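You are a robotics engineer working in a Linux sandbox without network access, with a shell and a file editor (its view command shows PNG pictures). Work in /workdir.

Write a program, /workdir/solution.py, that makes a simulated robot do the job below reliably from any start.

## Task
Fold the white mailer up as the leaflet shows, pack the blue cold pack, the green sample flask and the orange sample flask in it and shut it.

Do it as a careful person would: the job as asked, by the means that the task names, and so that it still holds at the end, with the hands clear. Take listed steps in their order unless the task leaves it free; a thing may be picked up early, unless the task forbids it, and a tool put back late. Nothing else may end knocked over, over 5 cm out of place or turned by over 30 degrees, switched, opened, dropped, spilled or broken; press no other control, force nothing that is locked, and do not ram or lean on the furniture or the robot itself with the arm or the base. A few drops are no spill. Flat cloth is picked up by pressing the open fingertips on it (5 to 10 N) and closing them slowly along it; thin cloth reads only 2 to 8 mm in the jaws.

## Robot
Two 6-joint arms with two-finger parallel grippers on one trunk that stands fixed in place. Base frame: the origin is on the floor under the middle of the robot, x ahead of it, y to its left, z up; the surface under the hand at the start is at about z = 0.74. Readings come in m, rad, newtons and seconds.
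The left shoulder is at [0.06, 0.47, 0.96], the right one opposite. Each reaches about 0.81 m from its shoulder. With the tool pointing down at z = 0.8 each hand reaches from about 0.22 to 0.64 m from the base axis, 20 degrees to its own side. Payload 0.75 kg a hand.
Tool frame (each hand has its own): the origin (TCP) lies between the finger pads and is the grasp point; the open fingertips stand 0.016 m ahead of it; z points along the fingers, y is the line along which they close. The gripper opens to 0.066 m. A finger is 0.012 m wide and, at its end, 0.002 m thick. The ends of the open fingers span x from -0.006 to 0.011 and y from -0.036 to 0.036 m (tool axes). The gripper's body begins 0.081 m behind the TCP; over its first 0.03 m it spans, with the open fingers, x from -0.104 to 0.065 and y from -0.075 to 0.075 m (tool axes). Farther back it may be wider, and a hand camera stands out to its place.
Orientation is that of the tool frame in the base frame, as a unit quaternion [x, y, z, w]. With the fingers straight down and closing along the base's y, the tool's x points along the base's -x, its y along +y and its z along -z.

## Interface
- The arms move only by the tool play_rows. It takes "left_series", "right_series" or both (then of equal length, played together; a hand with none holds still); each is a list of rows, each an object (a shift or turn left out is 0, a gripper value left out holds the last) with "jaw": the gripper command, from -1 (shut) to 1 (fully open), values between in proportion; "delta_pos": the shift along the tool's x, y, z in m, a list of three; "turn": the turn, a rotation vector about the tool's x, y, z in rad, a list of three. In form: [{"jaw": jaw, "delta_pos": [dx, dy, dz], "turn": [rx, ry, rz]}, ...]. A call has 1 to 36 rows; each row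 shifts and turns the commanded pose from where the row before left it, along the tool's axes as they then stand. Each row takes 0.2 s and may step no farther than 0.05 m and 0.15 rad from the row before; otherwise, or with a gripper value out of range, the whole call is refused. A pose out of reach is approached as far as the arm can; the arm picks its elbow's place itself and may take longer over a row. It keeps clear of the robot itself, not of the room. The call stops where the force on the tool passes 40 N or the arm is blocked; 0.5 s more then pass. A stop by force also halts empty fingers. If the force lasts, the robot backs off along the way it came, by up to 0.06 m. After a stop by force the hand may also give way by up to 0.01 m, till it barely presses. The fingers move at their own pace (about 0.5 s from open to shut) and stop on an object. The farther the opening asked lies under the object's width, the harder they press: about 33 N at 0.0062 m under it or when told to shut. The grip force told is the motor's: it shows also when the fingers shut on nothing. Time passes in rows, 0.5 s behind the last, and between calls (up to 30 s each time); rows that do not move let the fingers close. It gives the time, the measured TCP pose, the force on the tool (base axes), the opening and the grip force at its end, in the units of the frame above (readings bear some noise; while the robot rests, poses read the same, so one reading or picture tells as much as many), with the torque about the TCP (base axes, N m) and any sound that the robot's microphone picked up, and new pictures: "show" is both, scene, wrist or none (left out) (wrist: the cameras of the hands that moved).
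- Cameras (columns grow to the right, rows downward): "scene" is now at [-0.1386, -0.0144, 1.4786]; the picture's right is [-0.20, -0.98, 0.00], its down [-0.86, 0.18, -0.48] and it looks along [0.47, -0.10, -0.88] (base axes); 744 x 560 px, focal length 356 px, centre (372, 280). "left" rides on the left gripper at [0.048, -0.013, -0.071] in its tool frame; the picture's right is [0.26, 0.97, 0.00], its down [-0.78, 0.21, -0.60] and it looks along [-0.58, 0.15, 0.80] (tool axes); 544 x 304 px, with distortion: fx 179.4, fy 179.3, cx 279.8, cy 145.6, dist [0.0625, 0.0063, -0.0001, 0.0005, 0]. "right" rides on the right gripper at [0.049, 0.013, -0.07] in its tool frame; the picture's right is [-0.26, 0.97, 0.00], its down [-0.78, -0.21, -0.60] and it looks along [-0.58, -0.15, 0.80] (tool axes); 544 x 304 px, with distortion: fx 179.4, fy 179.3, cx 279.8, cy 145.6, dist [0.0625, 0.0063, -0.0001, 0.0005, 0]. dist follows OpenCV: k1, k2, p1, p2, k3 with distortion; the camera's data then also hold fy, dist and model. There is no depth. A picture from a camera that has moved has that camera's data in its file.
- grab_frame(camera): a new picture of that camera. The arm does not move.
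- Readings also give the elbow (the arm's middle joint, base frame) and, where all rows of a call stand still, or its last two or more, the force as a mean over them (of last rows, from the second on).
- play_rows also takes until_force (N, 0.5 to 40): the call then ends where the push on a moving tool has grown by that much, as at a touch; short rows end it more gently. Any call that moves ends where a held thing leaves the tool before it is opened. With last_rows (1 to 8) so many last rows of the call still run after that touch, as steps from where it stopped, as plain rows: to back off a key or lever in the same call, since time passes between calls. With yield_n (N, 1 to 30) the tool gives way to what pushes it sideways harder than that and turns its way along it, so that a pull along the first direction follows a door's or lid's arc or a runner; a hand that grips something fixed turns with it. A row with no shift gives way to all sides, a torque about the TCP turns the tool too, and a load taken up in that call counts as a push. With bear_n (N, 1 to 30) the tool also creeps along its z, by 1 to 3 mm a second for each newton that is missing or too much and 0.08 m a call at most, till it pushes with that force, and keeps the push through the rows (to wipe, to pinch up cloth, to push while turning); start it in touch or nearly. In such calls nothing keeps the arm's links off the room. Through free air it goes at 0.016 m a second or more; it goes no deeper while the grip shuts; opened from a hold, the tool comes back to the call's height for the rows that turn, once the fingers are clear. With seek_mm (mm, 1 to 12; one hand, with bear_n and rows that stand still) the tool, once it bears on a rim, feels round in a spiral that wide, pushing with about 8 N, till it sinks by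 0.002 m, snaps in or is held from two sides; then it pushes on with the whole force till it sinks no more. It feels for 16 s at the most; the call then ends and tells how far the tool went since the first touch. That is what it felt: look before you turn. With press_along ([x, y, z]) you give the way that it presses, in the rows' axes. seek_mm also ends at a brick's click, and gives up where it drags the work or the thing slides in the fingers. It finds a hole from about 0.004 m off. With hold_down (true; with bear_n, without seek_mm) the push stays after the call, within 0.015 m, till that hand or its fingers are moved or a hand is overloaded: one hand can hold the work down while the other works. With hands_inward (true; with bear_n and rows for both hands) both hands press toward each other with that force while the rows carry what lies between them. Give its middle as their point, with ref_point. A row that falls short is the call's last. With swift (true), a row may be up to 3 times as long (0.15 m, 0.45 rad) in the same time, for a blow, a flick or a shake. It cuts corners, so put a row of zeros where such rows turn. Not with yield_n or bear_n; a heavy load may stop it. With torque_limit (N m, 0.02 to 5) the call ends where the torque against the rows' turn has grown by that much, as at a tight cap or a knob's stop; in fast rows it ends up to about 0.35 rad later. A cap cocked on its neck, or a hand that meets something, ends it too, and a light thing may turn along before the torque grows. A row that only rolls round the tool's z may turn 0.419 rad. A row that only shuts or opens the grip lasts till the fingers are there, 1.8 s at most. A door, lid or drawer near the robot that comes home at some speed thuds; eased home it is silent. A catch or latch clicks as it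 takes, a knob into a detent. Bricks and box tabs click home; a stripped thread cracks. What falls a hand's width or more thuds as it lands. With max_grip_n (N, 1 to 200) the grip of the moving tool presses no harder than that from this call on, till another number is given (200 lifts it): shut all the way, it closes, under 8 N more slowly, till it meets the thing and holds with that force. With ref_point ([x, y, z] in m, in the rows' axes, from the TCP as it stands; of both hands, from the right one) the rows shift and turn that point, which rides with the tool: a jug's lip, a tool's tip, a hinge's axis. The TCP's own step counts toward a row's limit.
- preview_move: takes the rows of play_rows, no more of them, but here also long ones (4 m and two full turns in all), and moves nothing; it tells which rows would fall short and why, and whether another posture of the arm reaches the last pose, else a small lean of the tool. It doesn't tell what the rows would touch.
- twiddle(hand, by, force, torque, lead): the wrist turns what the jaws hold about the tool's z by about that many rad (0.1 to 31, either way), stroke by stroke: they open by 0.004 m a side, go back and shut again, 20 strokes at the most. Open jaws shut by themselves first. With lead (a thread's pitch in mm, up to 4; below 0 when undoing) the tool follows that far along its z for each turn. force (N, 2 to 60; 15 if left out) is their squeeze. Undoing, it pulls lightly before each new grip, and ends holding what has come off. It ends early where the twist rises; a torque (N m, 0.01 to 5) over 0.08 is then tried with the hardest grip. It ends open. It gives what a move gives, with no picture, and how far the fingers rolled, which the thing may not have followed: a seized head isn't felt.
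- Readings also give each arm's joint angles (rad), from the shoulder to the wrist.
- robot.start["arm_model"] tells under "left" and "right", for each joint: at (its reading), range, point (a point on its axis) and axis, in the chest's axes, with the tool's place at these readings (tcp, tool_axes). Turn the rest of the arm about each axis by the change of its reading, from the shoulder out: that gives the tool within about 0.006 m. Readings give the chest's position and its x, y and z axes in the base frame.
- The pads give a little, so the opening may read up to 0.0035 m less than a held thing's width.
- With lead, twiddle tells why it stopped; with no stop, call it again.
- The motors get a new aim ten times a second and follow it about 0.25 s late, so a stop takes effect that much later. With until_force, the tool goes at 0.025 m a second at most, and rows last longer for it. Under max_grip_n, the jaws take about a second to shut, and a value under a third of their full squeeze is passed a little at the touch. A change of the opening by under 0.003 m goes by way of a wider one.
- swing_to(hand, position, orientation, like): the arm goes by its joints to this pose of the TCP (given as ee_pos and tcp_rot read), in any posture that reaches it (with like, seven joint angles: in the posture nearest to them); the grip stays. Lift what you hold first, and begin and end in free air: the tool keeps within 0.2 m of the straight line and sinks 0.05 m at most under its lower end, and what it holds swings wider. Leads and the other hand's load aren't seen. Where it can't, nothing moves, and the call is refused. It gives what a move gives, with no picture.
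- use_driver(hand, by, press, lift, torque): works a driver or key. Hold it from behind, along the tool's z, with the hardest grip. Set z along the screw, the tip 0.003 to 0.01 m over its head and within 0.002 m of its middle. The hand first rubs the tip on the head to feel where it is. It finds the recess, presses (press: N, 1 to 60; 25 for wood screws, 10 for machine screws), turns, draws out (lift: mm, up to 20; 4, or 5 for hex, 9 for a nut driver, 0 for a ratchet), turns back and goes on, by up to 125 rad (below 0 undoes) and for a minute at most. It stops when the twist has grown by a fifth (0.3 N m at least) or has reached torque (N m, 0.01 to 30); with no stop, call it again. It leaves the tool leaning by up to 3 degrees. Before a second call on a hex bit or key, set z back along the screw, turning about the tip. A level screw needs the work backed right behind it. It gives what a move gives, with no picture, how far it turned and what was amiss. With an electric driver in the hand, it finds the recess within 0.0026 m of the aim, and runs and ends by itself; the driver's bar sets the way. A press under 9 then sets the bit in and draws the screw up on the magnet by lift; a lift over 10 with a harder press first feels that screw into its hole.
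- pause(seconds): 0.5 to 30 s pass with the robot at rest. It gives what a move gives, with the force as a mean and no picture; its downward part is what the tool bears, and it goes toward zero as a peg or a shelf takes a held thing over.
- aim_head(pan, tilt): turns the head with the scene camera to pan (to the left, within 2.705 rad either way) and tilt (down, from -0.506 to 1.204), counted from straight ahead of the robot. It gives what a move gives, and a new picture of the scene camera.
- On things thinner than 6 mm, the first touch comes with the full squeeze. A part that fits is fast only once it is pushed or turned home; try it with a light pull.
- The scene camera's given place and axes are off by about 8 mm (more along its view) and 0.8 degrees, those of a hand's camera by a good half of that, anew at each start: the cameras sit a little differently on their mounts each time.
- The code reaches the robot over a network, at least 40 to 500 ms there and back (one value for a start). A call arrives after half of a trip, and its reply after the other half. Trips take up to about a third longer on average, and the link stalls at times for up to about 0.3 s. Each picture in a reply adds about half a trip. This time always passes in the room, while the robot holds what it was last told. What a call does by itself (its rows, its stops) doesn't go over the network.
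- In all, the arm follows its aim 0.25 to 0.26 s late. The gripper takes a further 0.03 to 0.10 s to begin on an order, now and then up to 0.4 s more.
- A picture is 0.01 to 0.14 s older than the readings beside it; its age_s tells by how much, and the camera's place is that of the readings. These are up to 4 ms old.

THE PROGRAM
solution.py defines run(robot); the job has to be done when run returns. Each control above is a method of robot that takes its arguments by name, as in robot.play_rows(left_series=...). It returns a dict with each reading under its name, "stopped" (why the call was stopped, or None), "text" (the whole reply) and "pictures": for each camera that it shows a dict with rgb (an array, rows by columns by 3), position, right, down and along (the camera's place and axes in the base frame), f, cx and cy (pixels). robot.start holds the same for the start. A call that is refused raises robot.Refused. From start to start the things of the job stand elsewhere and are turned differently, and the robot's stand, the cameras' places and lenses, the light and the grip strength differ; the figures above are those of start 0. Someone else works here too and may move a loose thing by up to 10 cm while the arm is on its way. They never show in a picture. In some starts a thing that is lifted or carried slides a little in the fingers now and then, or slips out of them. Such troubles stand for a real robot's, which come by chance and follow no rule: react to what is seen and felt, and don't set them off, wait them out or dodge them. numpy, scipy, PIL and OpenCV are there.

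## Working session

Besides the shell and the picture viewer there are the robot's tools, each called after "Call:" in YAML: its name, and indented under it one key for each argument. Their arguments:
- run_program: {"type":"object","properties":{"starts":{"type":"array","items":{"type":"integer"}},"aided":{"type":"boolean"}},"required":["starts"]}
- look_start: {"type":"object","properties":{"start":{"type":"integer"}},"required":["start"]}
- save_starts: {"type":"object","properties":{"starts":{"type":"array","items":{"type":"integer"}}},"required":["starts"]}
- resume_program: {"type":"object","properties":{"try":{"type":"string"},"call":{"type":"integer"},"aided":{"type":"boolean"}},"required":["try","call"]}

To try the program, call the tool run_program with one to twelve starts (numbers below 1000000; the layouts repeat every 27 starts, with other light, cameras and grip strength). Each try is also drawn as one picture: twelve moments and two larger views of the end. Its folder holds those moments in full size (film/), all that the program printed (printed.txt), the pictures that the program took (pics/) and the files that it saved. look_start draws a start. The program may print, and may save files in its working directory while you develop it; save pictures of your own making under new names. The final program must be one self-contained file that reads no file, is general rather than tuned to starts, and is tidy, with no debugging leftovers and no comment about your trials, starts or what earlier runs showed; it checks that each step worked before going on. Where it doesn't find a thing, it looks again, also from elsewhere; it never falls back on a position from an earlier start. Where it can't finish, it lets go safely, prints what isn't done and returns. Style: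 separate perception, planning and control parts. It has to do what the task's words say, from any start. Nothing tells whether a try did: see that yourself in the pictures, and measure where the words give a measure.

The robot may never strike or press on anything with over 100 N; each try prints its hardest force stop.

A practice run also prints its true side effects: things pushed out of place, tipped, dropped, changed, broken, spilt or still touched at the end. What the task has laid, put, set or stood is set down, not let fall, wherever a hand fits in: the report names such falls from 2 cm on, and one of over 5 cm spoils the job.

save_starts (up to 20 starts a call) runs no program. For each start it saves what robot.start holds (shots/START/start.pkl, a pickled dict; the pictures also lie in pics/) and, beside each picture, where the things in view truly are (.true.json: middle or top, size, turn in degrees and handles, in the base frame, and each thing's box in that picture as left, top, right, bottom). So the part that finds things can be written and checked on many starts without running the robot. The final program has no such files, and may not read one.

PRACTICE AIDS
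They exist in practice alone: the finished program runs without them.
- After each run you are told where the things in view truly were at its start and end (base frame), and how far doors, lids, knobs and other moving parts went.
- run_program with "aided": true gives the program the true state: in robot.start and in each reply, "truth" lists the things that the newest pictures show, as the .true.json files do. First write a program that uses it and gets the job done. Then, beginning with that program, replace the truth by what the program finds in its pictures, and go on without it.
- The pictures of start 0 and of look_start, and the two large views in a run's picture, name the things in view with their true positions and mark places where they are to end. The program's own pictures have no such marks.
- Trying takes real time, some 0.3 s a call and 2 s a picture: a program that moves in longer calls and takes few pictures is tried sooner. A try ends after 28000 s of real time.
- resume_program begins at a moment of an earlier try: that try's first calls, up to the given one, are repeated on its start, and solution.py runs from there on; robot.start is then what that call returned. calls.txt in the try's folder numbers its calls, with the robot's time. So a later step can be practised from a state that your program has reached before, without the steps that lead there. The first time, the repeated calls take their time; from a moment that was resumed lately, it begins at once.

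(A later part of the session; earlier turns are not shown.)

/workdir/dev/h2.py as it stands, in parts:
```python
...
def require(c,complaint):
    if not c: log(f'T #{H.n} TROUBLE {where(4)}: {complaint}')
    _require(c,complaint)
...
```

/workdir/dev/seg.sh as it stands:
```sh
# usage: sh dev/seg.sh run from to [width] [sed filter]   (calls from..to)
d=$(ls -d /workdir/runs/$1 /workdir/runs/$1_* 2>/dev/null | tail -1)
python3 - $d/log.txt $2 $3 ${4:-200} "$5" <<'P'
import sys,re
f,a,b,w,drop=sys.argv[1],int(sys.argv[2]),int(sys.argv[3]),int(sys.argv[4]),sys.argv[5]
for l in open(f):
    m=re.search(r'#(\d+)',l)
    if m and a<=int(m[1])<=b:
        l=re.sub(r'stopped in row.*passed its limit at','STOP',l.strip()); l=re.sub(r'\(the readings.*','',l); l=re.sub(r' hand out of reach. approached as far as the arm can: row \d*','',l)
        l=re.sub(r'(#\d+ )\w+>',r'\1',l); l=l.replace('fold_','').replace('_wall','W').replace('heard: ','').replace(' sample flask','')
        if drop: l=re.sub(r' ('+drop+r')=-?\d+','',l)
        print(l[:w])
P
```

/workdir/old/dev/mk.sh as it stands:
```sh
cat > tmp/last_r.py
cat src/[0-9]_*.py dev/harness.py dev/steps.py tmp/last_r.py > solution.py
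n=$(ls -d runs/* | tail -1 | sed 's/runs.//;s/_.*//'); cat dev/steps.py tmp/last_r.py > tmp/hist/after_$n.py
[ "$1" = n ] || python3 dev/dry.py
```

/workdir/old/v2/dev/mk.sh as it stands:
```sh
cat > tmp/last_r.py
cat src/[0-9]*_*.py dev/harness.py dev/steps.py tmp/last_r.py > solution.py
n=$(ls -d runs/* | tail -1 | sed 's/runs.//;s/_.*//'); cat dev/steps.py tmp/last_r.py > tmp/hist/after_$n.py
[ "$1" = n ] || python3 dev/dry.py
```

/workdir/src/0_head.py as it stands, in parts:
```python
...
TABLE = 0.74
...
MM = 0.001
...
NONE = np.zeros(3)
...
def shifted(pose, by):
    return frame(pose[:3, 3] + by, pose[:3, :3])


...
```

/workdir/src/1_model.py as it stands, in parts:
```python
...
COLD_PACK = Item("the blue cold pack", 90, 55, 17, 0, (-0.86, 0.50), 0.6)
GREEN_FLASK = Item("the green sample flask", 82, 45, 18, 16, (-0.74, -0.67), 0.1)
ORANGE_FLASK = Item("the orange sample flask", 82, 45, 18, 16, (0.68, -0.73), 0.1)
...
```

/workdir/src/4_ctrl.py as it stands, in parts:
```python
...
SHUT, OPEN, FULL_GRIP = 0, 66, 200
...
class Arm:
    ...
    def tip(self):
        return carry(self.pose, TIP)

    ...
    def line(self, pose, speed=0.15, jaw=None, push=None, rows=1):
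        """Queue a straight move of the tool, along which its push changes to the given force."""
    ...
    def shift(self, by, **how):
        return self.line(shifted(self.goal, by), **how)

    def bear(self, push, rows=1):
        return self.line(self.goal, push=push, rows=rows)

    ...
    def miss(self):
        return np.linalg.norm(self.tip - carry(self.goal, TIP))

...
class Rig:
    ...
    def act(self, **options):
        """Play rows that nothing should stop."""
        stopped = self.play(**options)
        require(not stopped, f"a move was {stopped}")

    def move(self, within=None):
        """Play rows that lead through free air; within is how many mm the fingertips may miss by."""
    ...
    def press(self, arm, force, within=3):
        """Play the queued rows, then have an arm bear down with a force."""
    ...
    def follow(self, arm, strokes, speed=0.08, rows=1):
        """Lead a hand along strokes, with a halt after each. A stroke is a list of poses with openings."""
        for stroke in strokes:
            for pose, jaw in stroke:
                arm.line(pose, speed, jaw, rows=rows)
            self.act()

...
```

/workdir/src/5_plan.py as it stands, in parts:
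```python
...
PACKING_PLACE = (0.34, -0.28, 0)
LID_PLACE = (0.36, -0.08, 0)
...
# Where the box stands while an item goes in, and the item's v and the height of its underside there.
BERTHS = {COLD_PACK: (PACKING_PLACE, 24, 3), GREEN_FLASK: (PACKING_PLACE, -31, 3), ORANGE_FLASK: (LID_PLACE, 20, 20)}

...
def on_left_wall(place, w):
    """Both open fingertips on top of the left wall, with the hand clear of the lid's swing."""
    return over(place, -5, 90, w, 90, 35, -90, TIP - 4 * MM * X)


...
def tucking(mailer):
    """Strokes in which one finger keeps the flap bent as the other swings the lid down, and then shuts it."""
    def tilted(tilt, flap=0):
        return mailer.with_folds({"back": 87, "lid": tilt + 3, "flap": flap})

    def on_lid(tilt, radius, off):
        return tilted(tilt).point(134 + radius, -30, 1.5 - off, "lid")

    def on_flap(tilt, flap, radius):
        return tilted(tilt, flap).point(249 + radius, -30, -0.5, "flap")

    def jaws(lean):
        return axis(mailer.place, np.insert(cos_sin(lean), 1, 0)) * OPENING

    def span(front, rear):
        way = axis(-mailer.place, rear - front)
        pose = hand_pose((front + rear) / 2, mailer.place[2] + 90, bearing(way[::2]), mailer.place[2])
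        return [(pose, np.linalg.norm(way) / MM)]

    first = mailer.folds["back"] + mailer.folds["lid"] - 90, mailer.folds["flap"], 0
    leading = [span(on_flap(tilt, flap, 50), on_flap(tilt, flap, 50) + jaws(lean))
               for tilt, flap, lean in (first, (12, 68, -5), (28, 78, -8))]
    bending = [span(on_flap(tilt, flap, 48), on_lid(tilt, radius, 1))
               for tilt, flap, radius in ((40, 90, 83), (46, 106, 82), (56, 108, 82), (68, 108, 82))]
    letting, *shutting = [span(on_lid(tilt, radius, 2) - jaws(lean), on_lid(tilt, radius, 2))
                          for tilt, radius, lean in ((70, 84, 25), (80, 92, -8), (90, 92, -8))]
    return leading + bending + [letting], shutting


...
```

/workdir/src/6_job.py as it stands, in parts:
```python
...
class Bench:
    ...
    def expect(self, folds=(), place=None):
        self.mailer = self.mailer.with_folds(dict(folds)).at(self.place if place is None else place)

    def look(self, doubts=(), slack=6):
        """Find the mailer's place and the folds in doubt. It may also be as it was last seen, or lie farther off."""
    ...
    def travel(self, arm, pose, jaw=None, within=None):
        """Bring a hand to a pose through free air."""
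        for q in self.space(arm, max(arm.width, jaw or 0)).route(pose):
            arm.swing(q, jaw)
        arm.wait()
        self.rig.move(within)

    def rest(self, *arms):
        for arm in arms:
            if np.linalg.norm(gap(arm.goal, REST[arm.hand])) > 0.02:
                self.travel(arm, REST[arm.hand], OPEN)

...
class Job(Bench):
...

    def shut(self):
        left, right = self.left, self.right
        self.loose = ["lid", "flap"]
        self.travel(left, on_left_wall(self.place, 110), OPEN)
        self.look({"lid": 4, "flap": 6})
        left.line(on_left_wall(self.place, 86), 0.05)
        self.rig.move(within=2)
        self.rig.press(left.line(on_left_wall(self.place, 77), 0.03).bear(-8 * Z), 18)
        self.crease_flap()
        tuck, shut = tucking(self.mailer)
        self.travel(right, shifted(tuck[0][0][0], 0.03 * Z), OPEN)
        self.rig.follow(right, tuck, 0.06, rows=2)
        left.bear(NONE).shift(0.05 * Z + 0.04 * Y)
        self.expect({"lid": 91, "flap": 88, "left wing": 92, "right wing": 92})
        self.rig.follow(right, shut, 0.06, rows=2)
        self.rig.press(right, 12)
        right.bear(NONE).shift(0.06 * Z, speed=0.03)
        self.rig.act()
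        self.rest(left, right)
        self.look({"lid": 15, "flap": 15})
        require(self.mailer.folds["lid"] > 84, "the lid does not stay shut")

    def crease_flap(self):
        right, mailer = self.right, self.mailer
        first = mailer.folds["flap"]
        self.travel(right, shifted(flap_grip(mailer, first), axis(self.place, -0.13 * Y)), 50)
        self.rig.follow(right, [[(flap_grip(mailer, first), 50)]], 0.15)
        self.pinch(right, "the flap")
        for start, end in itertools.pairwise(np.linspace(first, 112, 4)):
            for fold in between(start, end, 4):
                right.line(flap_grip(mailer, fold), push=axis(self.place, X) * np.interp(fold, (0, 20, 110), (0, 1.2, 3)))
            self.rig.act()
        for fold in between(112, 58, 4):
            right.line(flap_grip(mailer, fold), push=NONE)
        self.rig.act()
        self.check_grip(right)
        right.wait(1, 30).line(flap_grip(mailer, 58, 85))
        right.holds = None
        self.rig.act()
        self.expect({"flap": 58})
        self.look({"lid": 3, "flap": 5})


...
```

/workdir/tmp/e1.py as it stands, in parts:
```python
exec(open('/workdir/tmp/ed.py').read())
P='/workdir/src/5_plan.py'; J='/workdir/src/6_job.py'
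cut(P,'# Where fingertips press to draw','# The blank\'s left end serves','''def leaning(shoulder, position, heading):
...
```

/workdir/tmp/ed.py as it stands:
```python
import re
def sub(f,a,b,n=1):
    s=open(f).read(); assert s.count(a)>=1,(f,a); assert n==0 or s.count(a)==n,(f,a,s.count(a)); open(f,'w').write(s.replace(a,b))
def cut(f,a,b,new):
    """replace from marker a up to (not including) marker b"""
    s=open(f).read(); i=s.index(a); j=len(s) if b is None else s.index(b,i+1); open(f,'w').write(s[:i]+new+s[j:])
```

```bash
cd /workdir; n=$(grep -oP 'ck#\K\d+(?=.*step 11)' runs/106_start19/log.txt); sh dev/seg.sh 106_start19 $n 520 170 | cut -c1-170; tail -5 runs/106_start19/log.txt | cut -c1-200
```

```text
S ck#423 t810 real 1301 step 11: tuck the flap in and shut the lid
#424 travel L24 [-6 88 110] e[-1 1 -2] F[-5 7 1] w65.6
L #425 t816 shut (357 -88 0.6) err (2 -3 -0.5) lid=-5/-7 flap=0/nan mis 0.047 0.132 0.048 0.048 0.048 | LFe=82 LBe=80 Lo=45 Li=66 Rt=81 Rw=94
#426 shut L3 [-4 87 89] e[1 0 1] F[-5 5 4] w65.6
#427 shut L3 [-4 87 83] e[1 0 4] F[-3 2 15] w65.6
#428 travel R8 [85 -155 222] e[-1 0 -1] F[3 0 -3] w50.0
#429 crease_flap R5 [84 -25 221] e[-2 0 -2] F[-13 -11 -4] w50.0
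#430 pinch R2 [86 -25 222] e[0 0 -1] F[-12 -10 0] w1.8
#431 crease_flap R8 [67 -25 219] e[2 0 0] F[7 10 0] w2.3
#432 crease_flap R8 [53 -25 204] e[2 0 1] F[0 4 3] w2.0
#433 crease_flap R8 [53 -24 183] e[4 1 1] F[-5 -2 5] w2.0
#434 crease_flap R8 [56 -24 211] e[0 1 -1] F[0 1 -1] w2.0
#435 crease_flap R3 [17 -24 245] e[0 1 0] F[4 7 -1] w29.8
L #436 t840 shut>crease_flap (355 -89 -0.5) err (1 -3 -1.0) lid=-6/-5 flap=58/57 mis 0.047 0.047 0.047 0.047 0.047 | LFe=83 LBe=81 Lo=43 Li=68 Rt=81 Ri=99
#437 travel R11 [77 -30 253] e[-1 0 -1] F[-13 -12 -6] w66.0
#438 shut R3 [78 -28 223] e[0 2 -1] F[14 12 4] w66.0
#439 shut R5 [29 -31 200] e[6 -1 3] F[10 8 2] w66.1
#440 shut R4 [10 -30 183] e[17 0 22] F[9 3 16] w66.1
#441 shut R3 [6 -29 173] e[25 1 35] F[7 0 26] w61.0
#442 shut R3 [8 -29 165] e[28 1 41] F[5 -2 28] w54.7
#443 shut R2 [8 -29 159] e[34 1 50] F[-1 -2 0] w55.5  !! STOP 40 N 
T #443 TROUBLE shut: a move was STOP 40 N 
#444 let_go L4 [-4 123 128] e[1 0 -2] F[7 -7 -4] w65.3
#445 let_go R5 [-29 -31 203] e[0 0 -3] F[1 1 -4] w66.0
#446 travel L18 [-38 289 220] e[0 0 0] F[2 -3 -3] w65.3
#447 travel R15 [5 -359 205] e[-3 2 -5] F[8 1 -1] w66.0
L #448 t870  (355 -87 -0.2) err (3 -2 0.7) lid=-4/nan flap=71/67 mis 0.129 0.129 0.129 0.129 0.129 | LFe=85 LBe=84 Lo=45 Li=70 Rt=81 Lw=105 Rw=94
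#449 travel L18 [-6 87 110] e[-1 0 -2] F[-5 7 2] w65.3
L #450 t880 shut (355 -88 -0.3) err (2 -2 -0.2) lid=-4/-0 flap=72/67 mis 0.054 0.054 0.055 0.055 0.055 | LFe=85 LBe=84 Lo=45 Li=70 Rt=81 Lw=105 Rw=94
#451 shut L3 [-6 87 87] e[-1 0 -1] F[0 -2 5] w65.3
#452 shut L3 [-5 87 82] e[0 0 3] F[2 -3 13] w65.8
#453 shut L1 [-5 88 82] e[0 1 3] F[-2 1 19] w65.5
#454 travel R16 [50 -155 203] e[1 0 -2] F[1 2 4] w49.8
#455 crease_flap R5 [48 -26 202] e[-1 -1 -3] F[-3 -8 1] w49.8
#456 pinch R2 [49 -24 204] e[0 1 -1] F[-2 -6 2] w1.9
#457 crease_flap R4 [50 -24 197] e[4 1 0] F[0 4 4] w1.9
#458 crease_flap R4 [48 -24 190] e[2 1 0] F[-3 -2 5] w1.9
#459 crease_flap R4 [50 -24 182] e[3 1 0] F[-4 1 6] w1.9
#460 crease_flap R8 [52 -24 210] e[-1 1 -1] F[0 2 -5] w2.0
#461 crease_flap R3 [13 -25 243] e[0 0 -1] F[4 9 -2] w29.8
L #462 t905 shut>crease_flap (354 -89 -1.5) err (1 -3 -1.1) lid=-5/-2 flap=58/58 mis 0.051 0.051 0.051 0.051 0.051 | LFe=84 LBe=82 Lo=42 Li=70 Rt=80 Ri=99
#463 travel R11 [77 -31 249] e[1 -1 -5] F[-12 -11 -6] w65.7
#464 shut R3 [77 -30 219] e[1 0 -5] F[14 12 2] w65.7
#465 shut R5 [30 -31 198] e[7 -1 1] F[10 8 3] w65.7
#466 shut R4 [11 -31 186] e[18 -1 25] F[9 3 19] w65.7
#467 shut R3 [6 -30 175] e[25 0 37] F[6 -1 28] w61.2
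#468 shut R3 [8 -28 167] e[28 2 43] F[4 0 34] w54.9
#469 shut R2 [9 -28 163] e[35 2 54] F[-2 -2 0] w55.4  !! STOP 40 N 
T #469 TROUBLE shut: a move was STOP 40 N 
#470 let_go L4 [-5 125 127] e[2 1 -2] F[6 -6 -3] w65.4
#471 let_go R5 [-28 -32 208] e[-2 -1 -4] F[0 -1 -5] w66.2
#472 travel L17 [-41 289 220] e[0 1 0] F[2 -3 -4] w65.4
#473 travel R14 [12 -359 205] e[-3 2 -5] F[8 0 1] w66.2
L #474 t933  (353 -88 -1.1) err (2 -1 0.7) lid=2/nan flap=65/68 mis 0.138 0.138 0.138 0.138 0.137 | LBe=86 Lo=42 Li=71 Rt=80 Rw=94
#475 travel L17 [-6 87 110] e[-1 0 -2] F[-6 9 1] w65.4
L #476 t943 shut (353 -88 -1.2) err (2 -1 0.6) lid=2/1 flap=65/68 mis 0.06 0.06 0.06 0.06 0.06 | LBe=86 Lo=42 Li=71 Rt=80 Rw=94
#477 shut L3 [-5 87 88] e[0 0 0] F[1 -1 4] w65.4
#478 shut L3 [-5 87 81] e[0 0 2] F[2 -4 14] w65.8
#479 shut L1 [-5 89 81] e[0 2 2] F[-4 2 18] w65.7
#480 travel R16 [37 -154 204] e[0 1 -2] F[1 1 4] w50.1
#481 crease_flap R5 [36 -26 203] e[-1 -1 -3] F[-1 -9 1] w50.1
#482 pinch R2 [38 -26 206] e[1 -1 0] F[-2 -5 2] w1.8
#483 crease_flap R4 [38 -26 198] e[4 -1 0] F[1 5 4] w2.0
#484 crease_flap R4 [37 -25 188] e[3 0 -1] F[-4 -3 6] w2.0
#485 crease_flap R4 [39 -25 179] e[3 0 -1] F[-4 0 6] w2.0
#486 crease_flap R8 [40 -25 211] e[1 0 1] F[-1 0 -3] w2.1
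#487 crease_flap R3 [-4 -24 237] e[0 1 -1] F[3 8 -1] w29.9
L #488 t967 shut>crease_flap (353 -88 -1.7) err (2 -1 0.1) lid=2/-1 flap=59/62 mis 0.087 0.088 0.088 0.087 0.087 | LFe=84 LBe=82 Lo=38 Li=71 Rt=80 Ri=99 Lw=90
#489 travel R14 [59 -30 246] e[1 0 -4] F[-11 -10 -4] w65.7
#490 shut R3 [59 -30 214] e[1 0 -6] F[10 9 3] w65.7
#491 shut R4 [25 -30 194] e[2 0 -3] F[11 10 2] w65.5
#492 shut R4 [6 -35 169] e[13 -5 8] F[11 7 6] w65.9
#493 shut R3 [-2 -36 147] e[17 -6 9] F[10 4 6] w61.1
#494 shut R3 [0 -39 137] e[20 -9 13] F[10 2 8] w54.1
#495 shut R2 [7 -38 133] e[33 -8 24] F[12 -3 21] w54.0
#496 shut R2 [15 -37 134] e[46 -7 44] F[14 -6 35] w55.4
#497 shut R3 [-13 -37 119] e[32 -7 26] F[5 -10 16] w66.2
#498 shut L5 [-6 128 127] e[0 1 -2] F[7 -8 -4] w65.3 R5 [-49 -30 106] e[11 0 7] F[-1 -7 6] w66.1
#499 shut R2 [-46 -27 105] e[16 3 22] F[4 -3 28] w66.1
#500 shut R1 [-48 -26 105] e[14 4 22] F[-1 -9 16] w66.1
#501 shut R1 [-48 -26 105] e[14 4 22] F[0 -7 15] w66.1
#502 shut R11 [-62 -32 138] e[0 -2 -5] F[1 -1 -7] w66.1
#503 travel L17 [-41 288 219] e[0 1 -1] F[1 0 -4] w65.3
#504 travel R12 [18 -359 208] e[0 3 -2] F[9 1 0] w66.1
T #505 TROUBLE shut>look: the mailer does not look as it should
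L #505 t1002 shut (353 -88 -1.7) err (68 16 -9.8) lid=91/nan flap=88/72 mis 0.796 0.356 0.338 0.338 0.339 | LFe=82 LBe=78 Lo=39 Li=65 Rt=80 Lw=88 Rw=77
#506 let_go L4 [-42 288 278] e[-1 0 -2] F[0 0 -4] w65.3
#507 let_go R4 [16 -360 264] e[-2 1 -4] F[0 1 -5] w66.1
#508 travel L3 [-41 286 219] e[0 -1 -1] F[1 -1 3] w65.3
#509 travel R3 [17 -361 208] e[-1 1 -2] F[1 -1 4] w66.1
L #510 t1013  (287 -104 8.7) err (2 -0 0.6) lid=-5/-1 flap=74/72 mis 0.377 0.174 0.355 0.358 0.333 | LFe=82 LBe=78 Lo=39 Li=65 Rt=80 Lw=88 Rw=77
 #507 stand_clear>let_go R4 [16 -360 264] e[-2 1 -4] F[0 1 -5] w66.1 
 #508 rest>travel L3 [-41 286 219] e[0 -1 -1] F[1 -1 3] w65.3 
 #509 rest>travel R3 [17 -361 208] e[-1 1 -2] F[1 -1 4] w66.1 
L #510 t1013  (287 -104 8.7) err (2 -0 0.6) lid=-5/-1 flap=74/72 mis 0.377 0.174 0.355 0.358 0.333 | LFe=82 LBe=78 Lo=39 Li=65 Rt=80 Lw=88 Rw=77
T FAILED tuck the flap in and shut the lid gave up
```

```bash
cd /workdir; sed -n 1,200p src/2b_track.py
```

```text
# The robot's own plate, which hides the near edge of the table.
PLATE = np.array([[x, y, 0.83] for x in (0.0, 0.172) for y in (-0.6, 0.6)])


def cover(view, bodies):
    """The mask of the pixels that convex bodies cover."""
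    mask = np.zeros(view.pale.shape, np.uint8)
    pixels = np.int32(np.clip(view.project(np.vstack(bodies)), -4000, 4000) * 8)
    for corners in np.split(pixels, np.cumsum([len(body) for body in bodies])[:-1]):
        cv2.fillConvexPoly(mask, cv2.convexHull(corners), 1, cv2.LINE_8, 3)
    return mask


def silhouette(view, mailer):
    return cover(view, [mailer.corners(panel) for panel in PANELS])


def total(image, mask):
    return cv2.mean(image, mask)[0] * cv2.countNonZero(mask)


def grown(mask, pixels):
    """A mask grown by some pixels, or shrunk if they are negative."""
    disc = cv2.getStructuringElement(cv2.MORPH_ELLIPSE, (2 * abs(pixels) + 1,) * 2)
    return (cv2.dilate if pixels > 0 else cv2.erode)(np.uint8(mask), disc) > 0


def climb(score, state, spread, free=slice(None)):
    """Try steps of each free value in turn, ever finer, and keep what scores best."""
    best = score(state)
    for steps in ((0.5, 1, 1.5, 2, 2.5), (0.25, 0.5, 1), (0.12, 0.25, 0.5), (0.06, 0.12)):
        for axis in np.diag(spread)[free]:
            trials = [state + sign * step * axis for step in steps for sign in (1, -1)]
            scores = [score(trial) for trial in trials]
            if max(scores) > best:
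                best, state = max(scores), trials[np.argmax(scores)]
    return state


class Palette:
    """How one camera shows card and table, learnt from a view of the flat blank."""

    def __init__(self, view, blank):
        inside = silhouette(view, blank)
        card = grown(inside, -3) & (view.pale > 0.6 * np.percentile(view.pale[inside > 0], 90))
        self.white = np.median(view.rgb[card], 0)
        tints = self.tints(view)
        around = grown(inside, 16) & ~grown(inside, 6) & (np.linalg.norm(tints, axis=-1) > 0.1) & ~self.dark(view)
        self.table, self.table_level = np.median(tints[around], 0), np.percentile(view.rgb[around][:, 1], 70)

    def tints(self, view):
        """Red and blue against green, counted from the card's; shading leaves them alone."""
        soft = np.log(cv2.GaussianBlur(view.rgb, (0, 0), 0.9) / np.float32(self.white) + 0.02)
        return soft[..., ::2] - soft[..., 1:2]

    def dark(self, view):
        return (view.rgb / np.float32(self.white)).max(2) < 0.33

    def card(self, view):
        """Per pixel 1 for card, -1 for the room and 0 for what is dark or gaudy."""
        off = np.linalg.norm(self.tints(view), axis=-1) / np.linalg.norm(self.table)
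        return np.where(self.dark(view) | grown(off > 1.9, 2), 0, np.clip((0.62 - off) / 0.2, -1, 1))

    def bare(self, view):
        """The mask of the pixels that show the table."""
        dim = cv2.GaussianBlur(view.rgb[..., 1], (0, 0), 0.7) < 1.3 * self.table_level
        return dim & (np.linalg.norm(self.tints(view) - self.table, axis=-1) < 0.5 * np.linalg.norm(self.table))

    def coloured(self, view, hue):
        tints = self.tints(view)
        along = tints @ np.float32(unit(hue))
        return (along > 0.33) & (along > 0.92 * np.linalg.norm(tints, axis=-1)) & ~self.dark(view)


def spot_item(view, palette, item, base=0.0):
    """The place of an item that lies at a height above the table, or None if it is not in plain view."""
    coloured, bare, dark = palette.coloured(view, item.hue), palette.bare(view), palette.dark(view)
    evidence = np.select([coloured, bare, dark], [1, -1, 0], 0.4).astype(np.float32)
    count, _, boxes, middles = cv2.connectedComponentsWithStats(np.uint8(grown(grown(coloured, 5), -5)))
    xs, ys = np.arange(0.15, 0.72, 4 * MM), np.arange(-0.6, 0.28, 4 * MM)
    grid = np.stack(np.meshgrid(xs, ys, [TABLE + base + item.height]), -1).reshape(-1, 3)
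    pixels, found = view.project(grid), [(0.0, None)]

    def mask(place):
        return cover(view, item.bodies(place, base))

    def score(place):
        return total(evidence, mask(place))

    for blob in range(1, count):
        gaps = np.linalg.norm(pixels - middles[blob], axis=1)
        middle = grid[np.argmin(gaps), :2]
        if gaps.min() > 8 or not 0.1 < boxes[blob, cv2.CC_STAT_AREA] / max(mask([*middle, 0]).sum(), 1) < 1.8:
            continue
        place = max((climb(score, np.r_[middle, yaw], [0.01, 0.01, 10]) for yaw in range(0, 360, 60)), key=score)
        place = climb(score, place, [0.003, 0.003, 4])
        inside = mask(place) > 0
        spill = coloured[grown(inside, 8) & ~grown(inside, 3)].sum() / max(inside.sum(), 1)
        corners = view.project(np.vstack(item.bodies(place, base)))
        framed = (corners > -4).all() and (corners < np.add(inside.shape[::-1], 4)).all()
        plain = framed and bare[inside].mean() < 0.42 and dark[inside].mean() < 0.25
        if plain and coloured[inside].mean() > item.least_colour and spill < 0.1:
            found.append((evidence[inside].mean(), place))
    return max(found, key=lambda entry: entry[0])[1]


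def shows_in_box(view, palette, item, box):
    """Whether a view into the open box shows an item's colour on the inside."""
    inside = [box.point(u, v, w) for u in (-56, 56) for v in (-84, 84) for w in (3, 45)]
    whole = cover(view, item.bodies(box.place)).sum()
    return palette.coloured(view, item.hue)[cover(view, [np.array(inside)]) > 0].sum() > 0.3 * item.least_colour * whole


class Tracker:
    """Follows the mailer's place and folds in the scene camera's pictures."""

    def __init__(self, view, arms, palette, blank):
        """Note from a view of the flat blank what else in the room looks like card."""
        self.palette, self.clutter = palette, False
        self.clutter = grown(grown(self.evidence(view, arms) > 0.5, -1) & ~grown(silhouette(view, blank), 6), 5)

    def evidence(self, view, arms):
        hidden = grown(cover(view, [PLATE, *arms]), 2)
        return np.where(hidden | self.clutter, 0, self.palette.card(view)).astype(np.float32)

    def locate(self, view, arms, guess, doubts):
        """The mailer as the view shows it, and the share of the card that this leaves unexplained.

        doubts tells how far the guess may be off: in mm under "place", else in degrees by crease.
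        """
        evidence, creases = self.evidence(view, arms), list(guess.folds)
        slack = doubts.get("place", 6)
        spread = np.array([slack * MM, slack * MM, slack / 2.5] + [doubts.get(crease, 1.2) for crease in creases])
        first = np.r_[guess.place, [guess.folds[crease] for crease in creases]]

        def build(state):
            return Mailer(state[:3], zip(creases, state[3:]))

        def score(state):
            return total(evidence, silhouette(view, build(state))) - 8 * np.square((state - first) / spread).sum()

        state = climb(score, first, spread, spread > np.r_[3 * MM, 3 * MM, 1, [4] * len(creases)])
        for reach in (4, 2.5, 2):
            state = self._fit_rims(view, evidence, build, state, first, spread, reach)
        mailer = build(state)
        return mailer, self.misfit(evidence, silhouette(view, mailer))

    @staticmethod
    def misfit(evidence, inside):
        missing = (evidence[grown(inside, -2)] < -0.5).sum()
        extra = (grown(evidence > 0.5, -1) & grown(inside, 25) & ~grown(inside, 2)).sum()
        return (missing + extra) / max((evidence[inside > 0] > 0.5).sum(), 1)

    def _fit_rims(self, view, evidence, build, state, first, spread, reach):
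        """Move the state so that the panels' visible rims fall on the picture's edges."""
        mailer, eye = build(state), view.pose[:3, 3]
        facing = {panel: np.sign(carry(inverse(mailer.pose(panel)), eye)[2]) for panel in PANELS}

        def rims(mailer, lift=1.0):
            return np.vstack([carry(mailer.pose(panel), RIMS[panel][0] + lift * facing[panel] * CARD / 2 * Z)
                              for panel in PANELS])

        outward = np.vstack([RIMS[panel][1] @ mailer.pose(panel)[:3, :3].T for panel in PANELS])
        upward = np.vstack([np.tile(mailer.pose(panel)[:3, 2], (len(RIMS[panel][0]), 1)) for panel in PANELS])
        points, tangents = rims(mailer), np.cross(outward, upward)
        pixels, normals = image_normals(view, points, tangents, outward)
        away = unit(np.cross(tangents, points - eye))
        away *= np.sign((away * outward).sum(1))[:, None]
        facing_us = abs((unit(points - eye) * upward).sum(1)) > 0.12
        visible = (mailer.first_hits(eye, points - 5 * MM * away) > 0.96) & (mailer.first_hits(eye, points) > 0.992)
        behind = np.minimum(*(mailer.first_hits(eye, points + step * MM * away) for step in (5, 11)))

        offsets = np.arange(-reach - 3, reach + 3.1, 0.5)
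        lines = pixels[:, None] + offsets[:, None] * normals[:, None]
        pale, kind = sample(view.pale, lines), np.nan_to_num(sample(evidence, lines))
        drop = np.nan_to_num(pale[:, 4:-8] - pale[:, 8:-4])
        on_card, beyond = kind[:, :-12] > 0.3, kind[:, 12:]
        alone = np.isinf(behind)
        strength = np.where(alone[:, None], drop * (beyond < -0.3), abs(drop) * (beyond > 0.3)) * on_card
        offset, strength = best_offsets(strength, offsets[6:-6], reach)
        trust = np.where(alone, 1, 0.4 * (behind > 1.012)) * (visible & facing_us & (strength > 0.06 * self.palette.white.min()))
        edges, lift = pixels + offset[:, None] * normals, np.where(alone, 1, 0)[:, None]

        def misses(state):
            mailer = build(state)
            return ((edges - view.project(lift * rims(mailer) + (1 - lift) * rims(mailer, 0))) * normals).sum(1)

        slopes = np.stack([misses(state) - misses(state + step) for step in np.diag(spread) * 0.01], 1) * 100
        for _ in range(4):
            miss = misses(state)
            weight = trust / (max(0.5, reach / 4) ** 2 + miss ** 2) / 4
            pull = slopes.T @ (weight * miss) - (state - first) / spread
            state = state + spread * np.linalg.solve(slopes.T @ (weight[:, None] * slopes) + np.eye(len(state)), pull)
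        return state
```

```bash
cd /workdir; cat > tmp/e2.py <<'E'
exec(open('/workdir/tmp/ed.py').read())
J='/workdir/src/6_job.py'; P='/workdir/src/5_plan.py'; C='/workdir/src/4_ctrl.py'
sub(P,'BERTHS = {COLD_PACK: (PACKING_PLACE, 24, 3), GREEN_FLASK: (PACKING_PLACE, -31, 3), ORANGE_FLASK: (LID_PLACE, 20, 20)}',
 'BERTHS = {COLD_PACK: (PACKING_PLACE, -24, 3), GREEN_FLASK: (PACKING_PLACE, 31, 3), ORANGE_FLASK: (LID_PLACE, -23, 20)}')
cut(P,'    first = mailer.folds["back"] + mailer.folds["lid"] - 90','    letting, *shutting','''    now = mailer.folds["back"] + mailer.folds["lid"] - 90
    leading = [span(on_flap(tilt, flap, 50), on_flap(tilt, flap, 50) + jaws(lean))
               for tilt, flap, lean in ((now, mailer.folds["flap"], 0), (12, 68, -5), (28, 78, -8)) if tilt >= now]
    bending = [span(on_flap(tilt, flap, 48), on_lid(tilt, radius, 1))
               for tilt, flap, radius in ((40, 90, 83), (46, 106, 82), (56, 108, 82), (68, 108, 82)) if tilt >= now]
''')
cut(J,'    def shut(self):','    def crease_flap','''    def shut(self):
        left, right = self.left, self.right
        self.loose = ["lid", "flap"]
        if self.mailer.folds["lid"] < 62:
            self.tuck_flap()
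        else:
            self.travel(right, shifted(tucking(self.mailer)[1][0][0][0], 0.04 * Z), OPEN)
        self.expect({"lid": 91, "flap": 88, "left wing": 92, "right wing": 92})
        self.rig.follow(right, tucking(self.mailer)[1], 0.06, rows=2)
        for force in (12, 19, 26):
            self.rig.press(right, force)
            home = right.tip[2] < TABLE + 85 * MM
            if home:
                break
        right.bear(NONE).shift(0.06 * Z, speed=0.03)
        self.rig.act()
        self.rest(left, right)
        self.look({"lid": 15, "flap": 15})
        require(home and self.mailer.folds["lid"] > 84, "the lid does not go home")

    def tuck_flap(self):
        """Swing the lid down with its flap inside the front wall, while the left hand holds the box."""
        left, right = self.left, self.right
        self.travel(left, on_left_wall(self.place, 110), OPEN)
        self.look({"lid": 4, "flap": 6})
        left.line(on_left_wall(self.place, 86), 0.05)
        self.rig.move(within=2)
        self.rig.press(left.line(on_left_wall(self.place, 77), 0.03).bear(-8 * Z), 18)
        if self.mailer.folds["flap"] < 45:
            self.crease_flap()
        strokes = tucking(self.mailer)[0]
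        self.travel(right, shifted(strokes[0][0][0], 0.03 * Z), OPEN)
        for stroke in strokes:
            self.rig.follow(right, [stroke], 0.06, rows=2)
            require(right.miss() < 20 * MM, "the lid catches on the box")
        left.bear(NONE).shift(0.05 * Z + 0.04 * Y)

''')
E
python3 tmp/e2.py; python3 dev/dry.py 3 | grep -v fold_back; sh dev/seg.sh 107_start17 138 180 200 'RBe|lid|RFe'
```

```text
S ck#0 t0 real 1 step 0: find the flat mailer
S ck#2 t4 real 1 step 1: make room for the folding
I drag the blue cold pack left (414 66 -27.0) (415 115 -27.0)
I drag the orange sample flask right (567 -419 -91.0) (470 -460 -91.0)
S ck#14 t23 real 2 step 2: take hold of the blank
S ck#39 t59 real 3 step 3: fold up the back wall
S ck#59 t95 real 4 step 4: fold up the front wall
S ck#73 t118 real 5 step 5: fold the left wall over its ears
S ck#131 t211 real 7 step 6: fold the right wall over its ears
S ck#184 t293 real 9 step 7: pack the blue cold pack
I drag the blue cold pack left (415 115 -27.0) (380 -20 -27.0)
S ck#205 t344 real 12 step 8: pack the green sample flask
I drag the green sample flask left (525 15 -95.0) (380 -20 -95.0)
S ck#221 t387 real 15 step 9: pack the orange sample flask
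S ck#235 t422 real 16 step 10: fold the lid's wings
S ck#257 t462 real 17 step 11: tuck the flap in and shut the lid
S END ck#283 t514 real 20 -
#138 rollW L3 [-8 111 86] e[5 3 1] F[-5 11 2] w29.9
#139 rollW L2 [-7 101 83] e[4 5 0] F[-6 14 4] w33.5
#140 rollW L1 [-5 92 78] e[5 4 2] F[-6 13 5] w31.1
#141 rollW L1 [-4 87 72] e[6 0 6] F[-4 10 6] w25.2
#142 rollW L2 [-10 83 58] e[0 -2 4] F[-4 6 4] w24.8
#143 rollW L2 [-10 80 40] e[0 -2 4] F[-6 13 3] w31.5
#144 rollW L2 [-9 78 21] e[1 -1 3] F[-7 14 4] w38.5
L #145 t301 leftW>rollW (308 -122 0.9) err (1 0 -0.5) B=88/89 mis 0.0 | F=86 Lt=98 Li=56
#146 lockW L1 [-5 87 18] e[2 0 1] F[-6 14 2] w46.1 (306 -122 1.7) F=86 B=89 LFe=90 LBe=90 Lo=89 Lt=98 Li=62
#147 lockW L4 [-4 81 18] e[-2 -3 1] F[-6 13 3] w27.8 (302 -120 2.7) F=86 B=89 LFe=90 LBe=90 Lo=89 Lt=98 Li=65
T #147 INJECTED leftW>lockW
#148 let_go L4 [-13 82 71] e[0 1 -7] F[0 2 -4] w52.7
#149 travel L22 [18 320 221] e[1 -2 1] F[8 -7 0] w65.6
L #150 t315  (303 -120 2.4) err (1 0 -0.1) F=86/86 B=85/86 Lo=44/nan Lt=58/nan Li=34/nan LFe=90/82 LBe=90/82 mis 0.0 |
#151 leftW R3 [-60 -59 38] e[0 0 0] F[-5 -7 20] w2.3
#152 leftW R3 [-62 -59 38] e[0 0 0] F[5 4 6] w2.3
#153 travel L18 [-24 131 112] e[2 2 1] F[1 0 3] w65.6
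#154 rollW L1 [-24 130 111] e[2 1 0] F[2 -1 4] w65.6
#155 rollW L5 [-24 129 64] e[3 0 2] F[1 0 6] w65.7
#156 rollW L5 [-8 108 69] e[13 31 7] F[4 -4 1] w65.7  !! STOP 40 N 
T #156 TROUBLE leftW>rollW: a move was STOP 40 N 
#157 let_go L5 [-13 139 119] e[-4 2 -3] F[4 -8 -4] w65.6
#158 travel L18 [26 322 220] e[-4 3 0] F[1 -1 -5] w65.6
L #159 t337  (308 -135 -0.0) err (1 0 -0.1) F=85/86 B=84/85 Lo=42/nan Lt=64/nan Li=31/nan LFe=90/82 LBe=90/80 mis 0.0 |
#160 leftW R3 [-61 -58 36] e[0 1 -1] F[-5 -4 11] w2.3
#161 leftW R3 [-65 -59 36] e[-1 0 0] F[6 3 1] w2.2
#162 travel L18 [-26 131 107] e[1 2 -4] F[-3 4 2] w65.6
#163 rollW L1 [-27 131 106] e[0 2 -5] F[0 1 -2] w65.6
#164 rollW L5 [-28 129 64] e[-1 0 2] F[1 0 7] w66.1
#165 rollW L5 [-4 114 59] e[17 37 -3] F[6 -8 0] w66.1  !! STOP 40 N 
T #165 TROUBLE leftW>rollW: a move was STOP 40 N 
#166 let_go L5 [-11 142 112] e[-6 0 0] F[5 -8 -3] w65.7
#167 travel L18 [5 335 221] e[-7 0 1] F[5 -6 -1] w65.7
L #168 t359  (307 -149 -0.4) err (1 0 -0.3) F=86/86 B=81/82 Lo=37/nan Lt=68/nan Li=28/nan LFe=90/81 LBe=90/76 mis 0.0 |
#169 leftW R3 [-62 -57 35] e[-1 1 0] F[-4 -4 14] w2.3
#170 slide_by_front R5 [-63 -35 35] e[1 -1 0] F[-4 -9 13] w2.3
L #171 t365 leftW>slide_by_front (304 -127 0.5) err (1 -0 -0.5) mis 0.0 | LFe=85 LBe=76
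#172 leftW R3 [-62 -57 35] e[1 -1 0] F[5 1 4] w2.3
#173 travel L18 [-29 128 113] e[-2 -1 2] F[1 -2 3] w65.7
#174 rollW L1 [-30 129 111] e[-3 0 0] F[-6 6 1] w65.7
#175 rollW L5 [-27 128 64] e[0 -1 2] F[0 2 7] w66.1
#176 rollW L5 [-7 77 86] e[14 0 24] F[-5 19 23] w65.8
T #176 TROUBLE leftW>rollW: the left wall does not roll over
#177 let_go L5 [-10 107 136] e[-1 -1 -1] F[6 -10 -2] w65.7
#178 let_go R4 [-62 -80 92] e[1 1 0] F[4 5 -3] w27.2
#179 travel L19 [18 326 223] e[-1 -1 3] F[7 -7 0] w65.7
#180 travel R12 [51 -321 208] e[-2 3 -2] F[-1 0 -5] w66.1
```

```bash
cd /workdir; wc -l src/*.py; cat dev/mk.sh; ls runs | tail -5
```

```text
   118 src/0_head.py
   168 src/1_model.py
   205 src/2a_percept.py
   196 src/2b_track.py
    99 src/3_kin.py
   260 src/4_ctrl.py
   385 src/5_plan.py
   792 src/6_job.py
  2223 total
# usage: sh dev/mk.sh "args of dev()"   |  sh dev/mk.sh final
cd /workdir
if [ "$1" = final ]; then cat src/[0-9]*_*.py > solution.py; else
cat src/[0-9]*_*.py dev/h2.py > solution.py; printf "def run(robot): dev(robot,$1)\n" >> solution.py; fi
n=$(ls -d runs/* | tail -1 | sed 's/runs.//;s/_.*//'); cp solution.py tmp/hist/sol_after_$n.py; python3 -m py_compile solution.py
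108_start6
109_start20
109_start25
109_start3
109_start6
```

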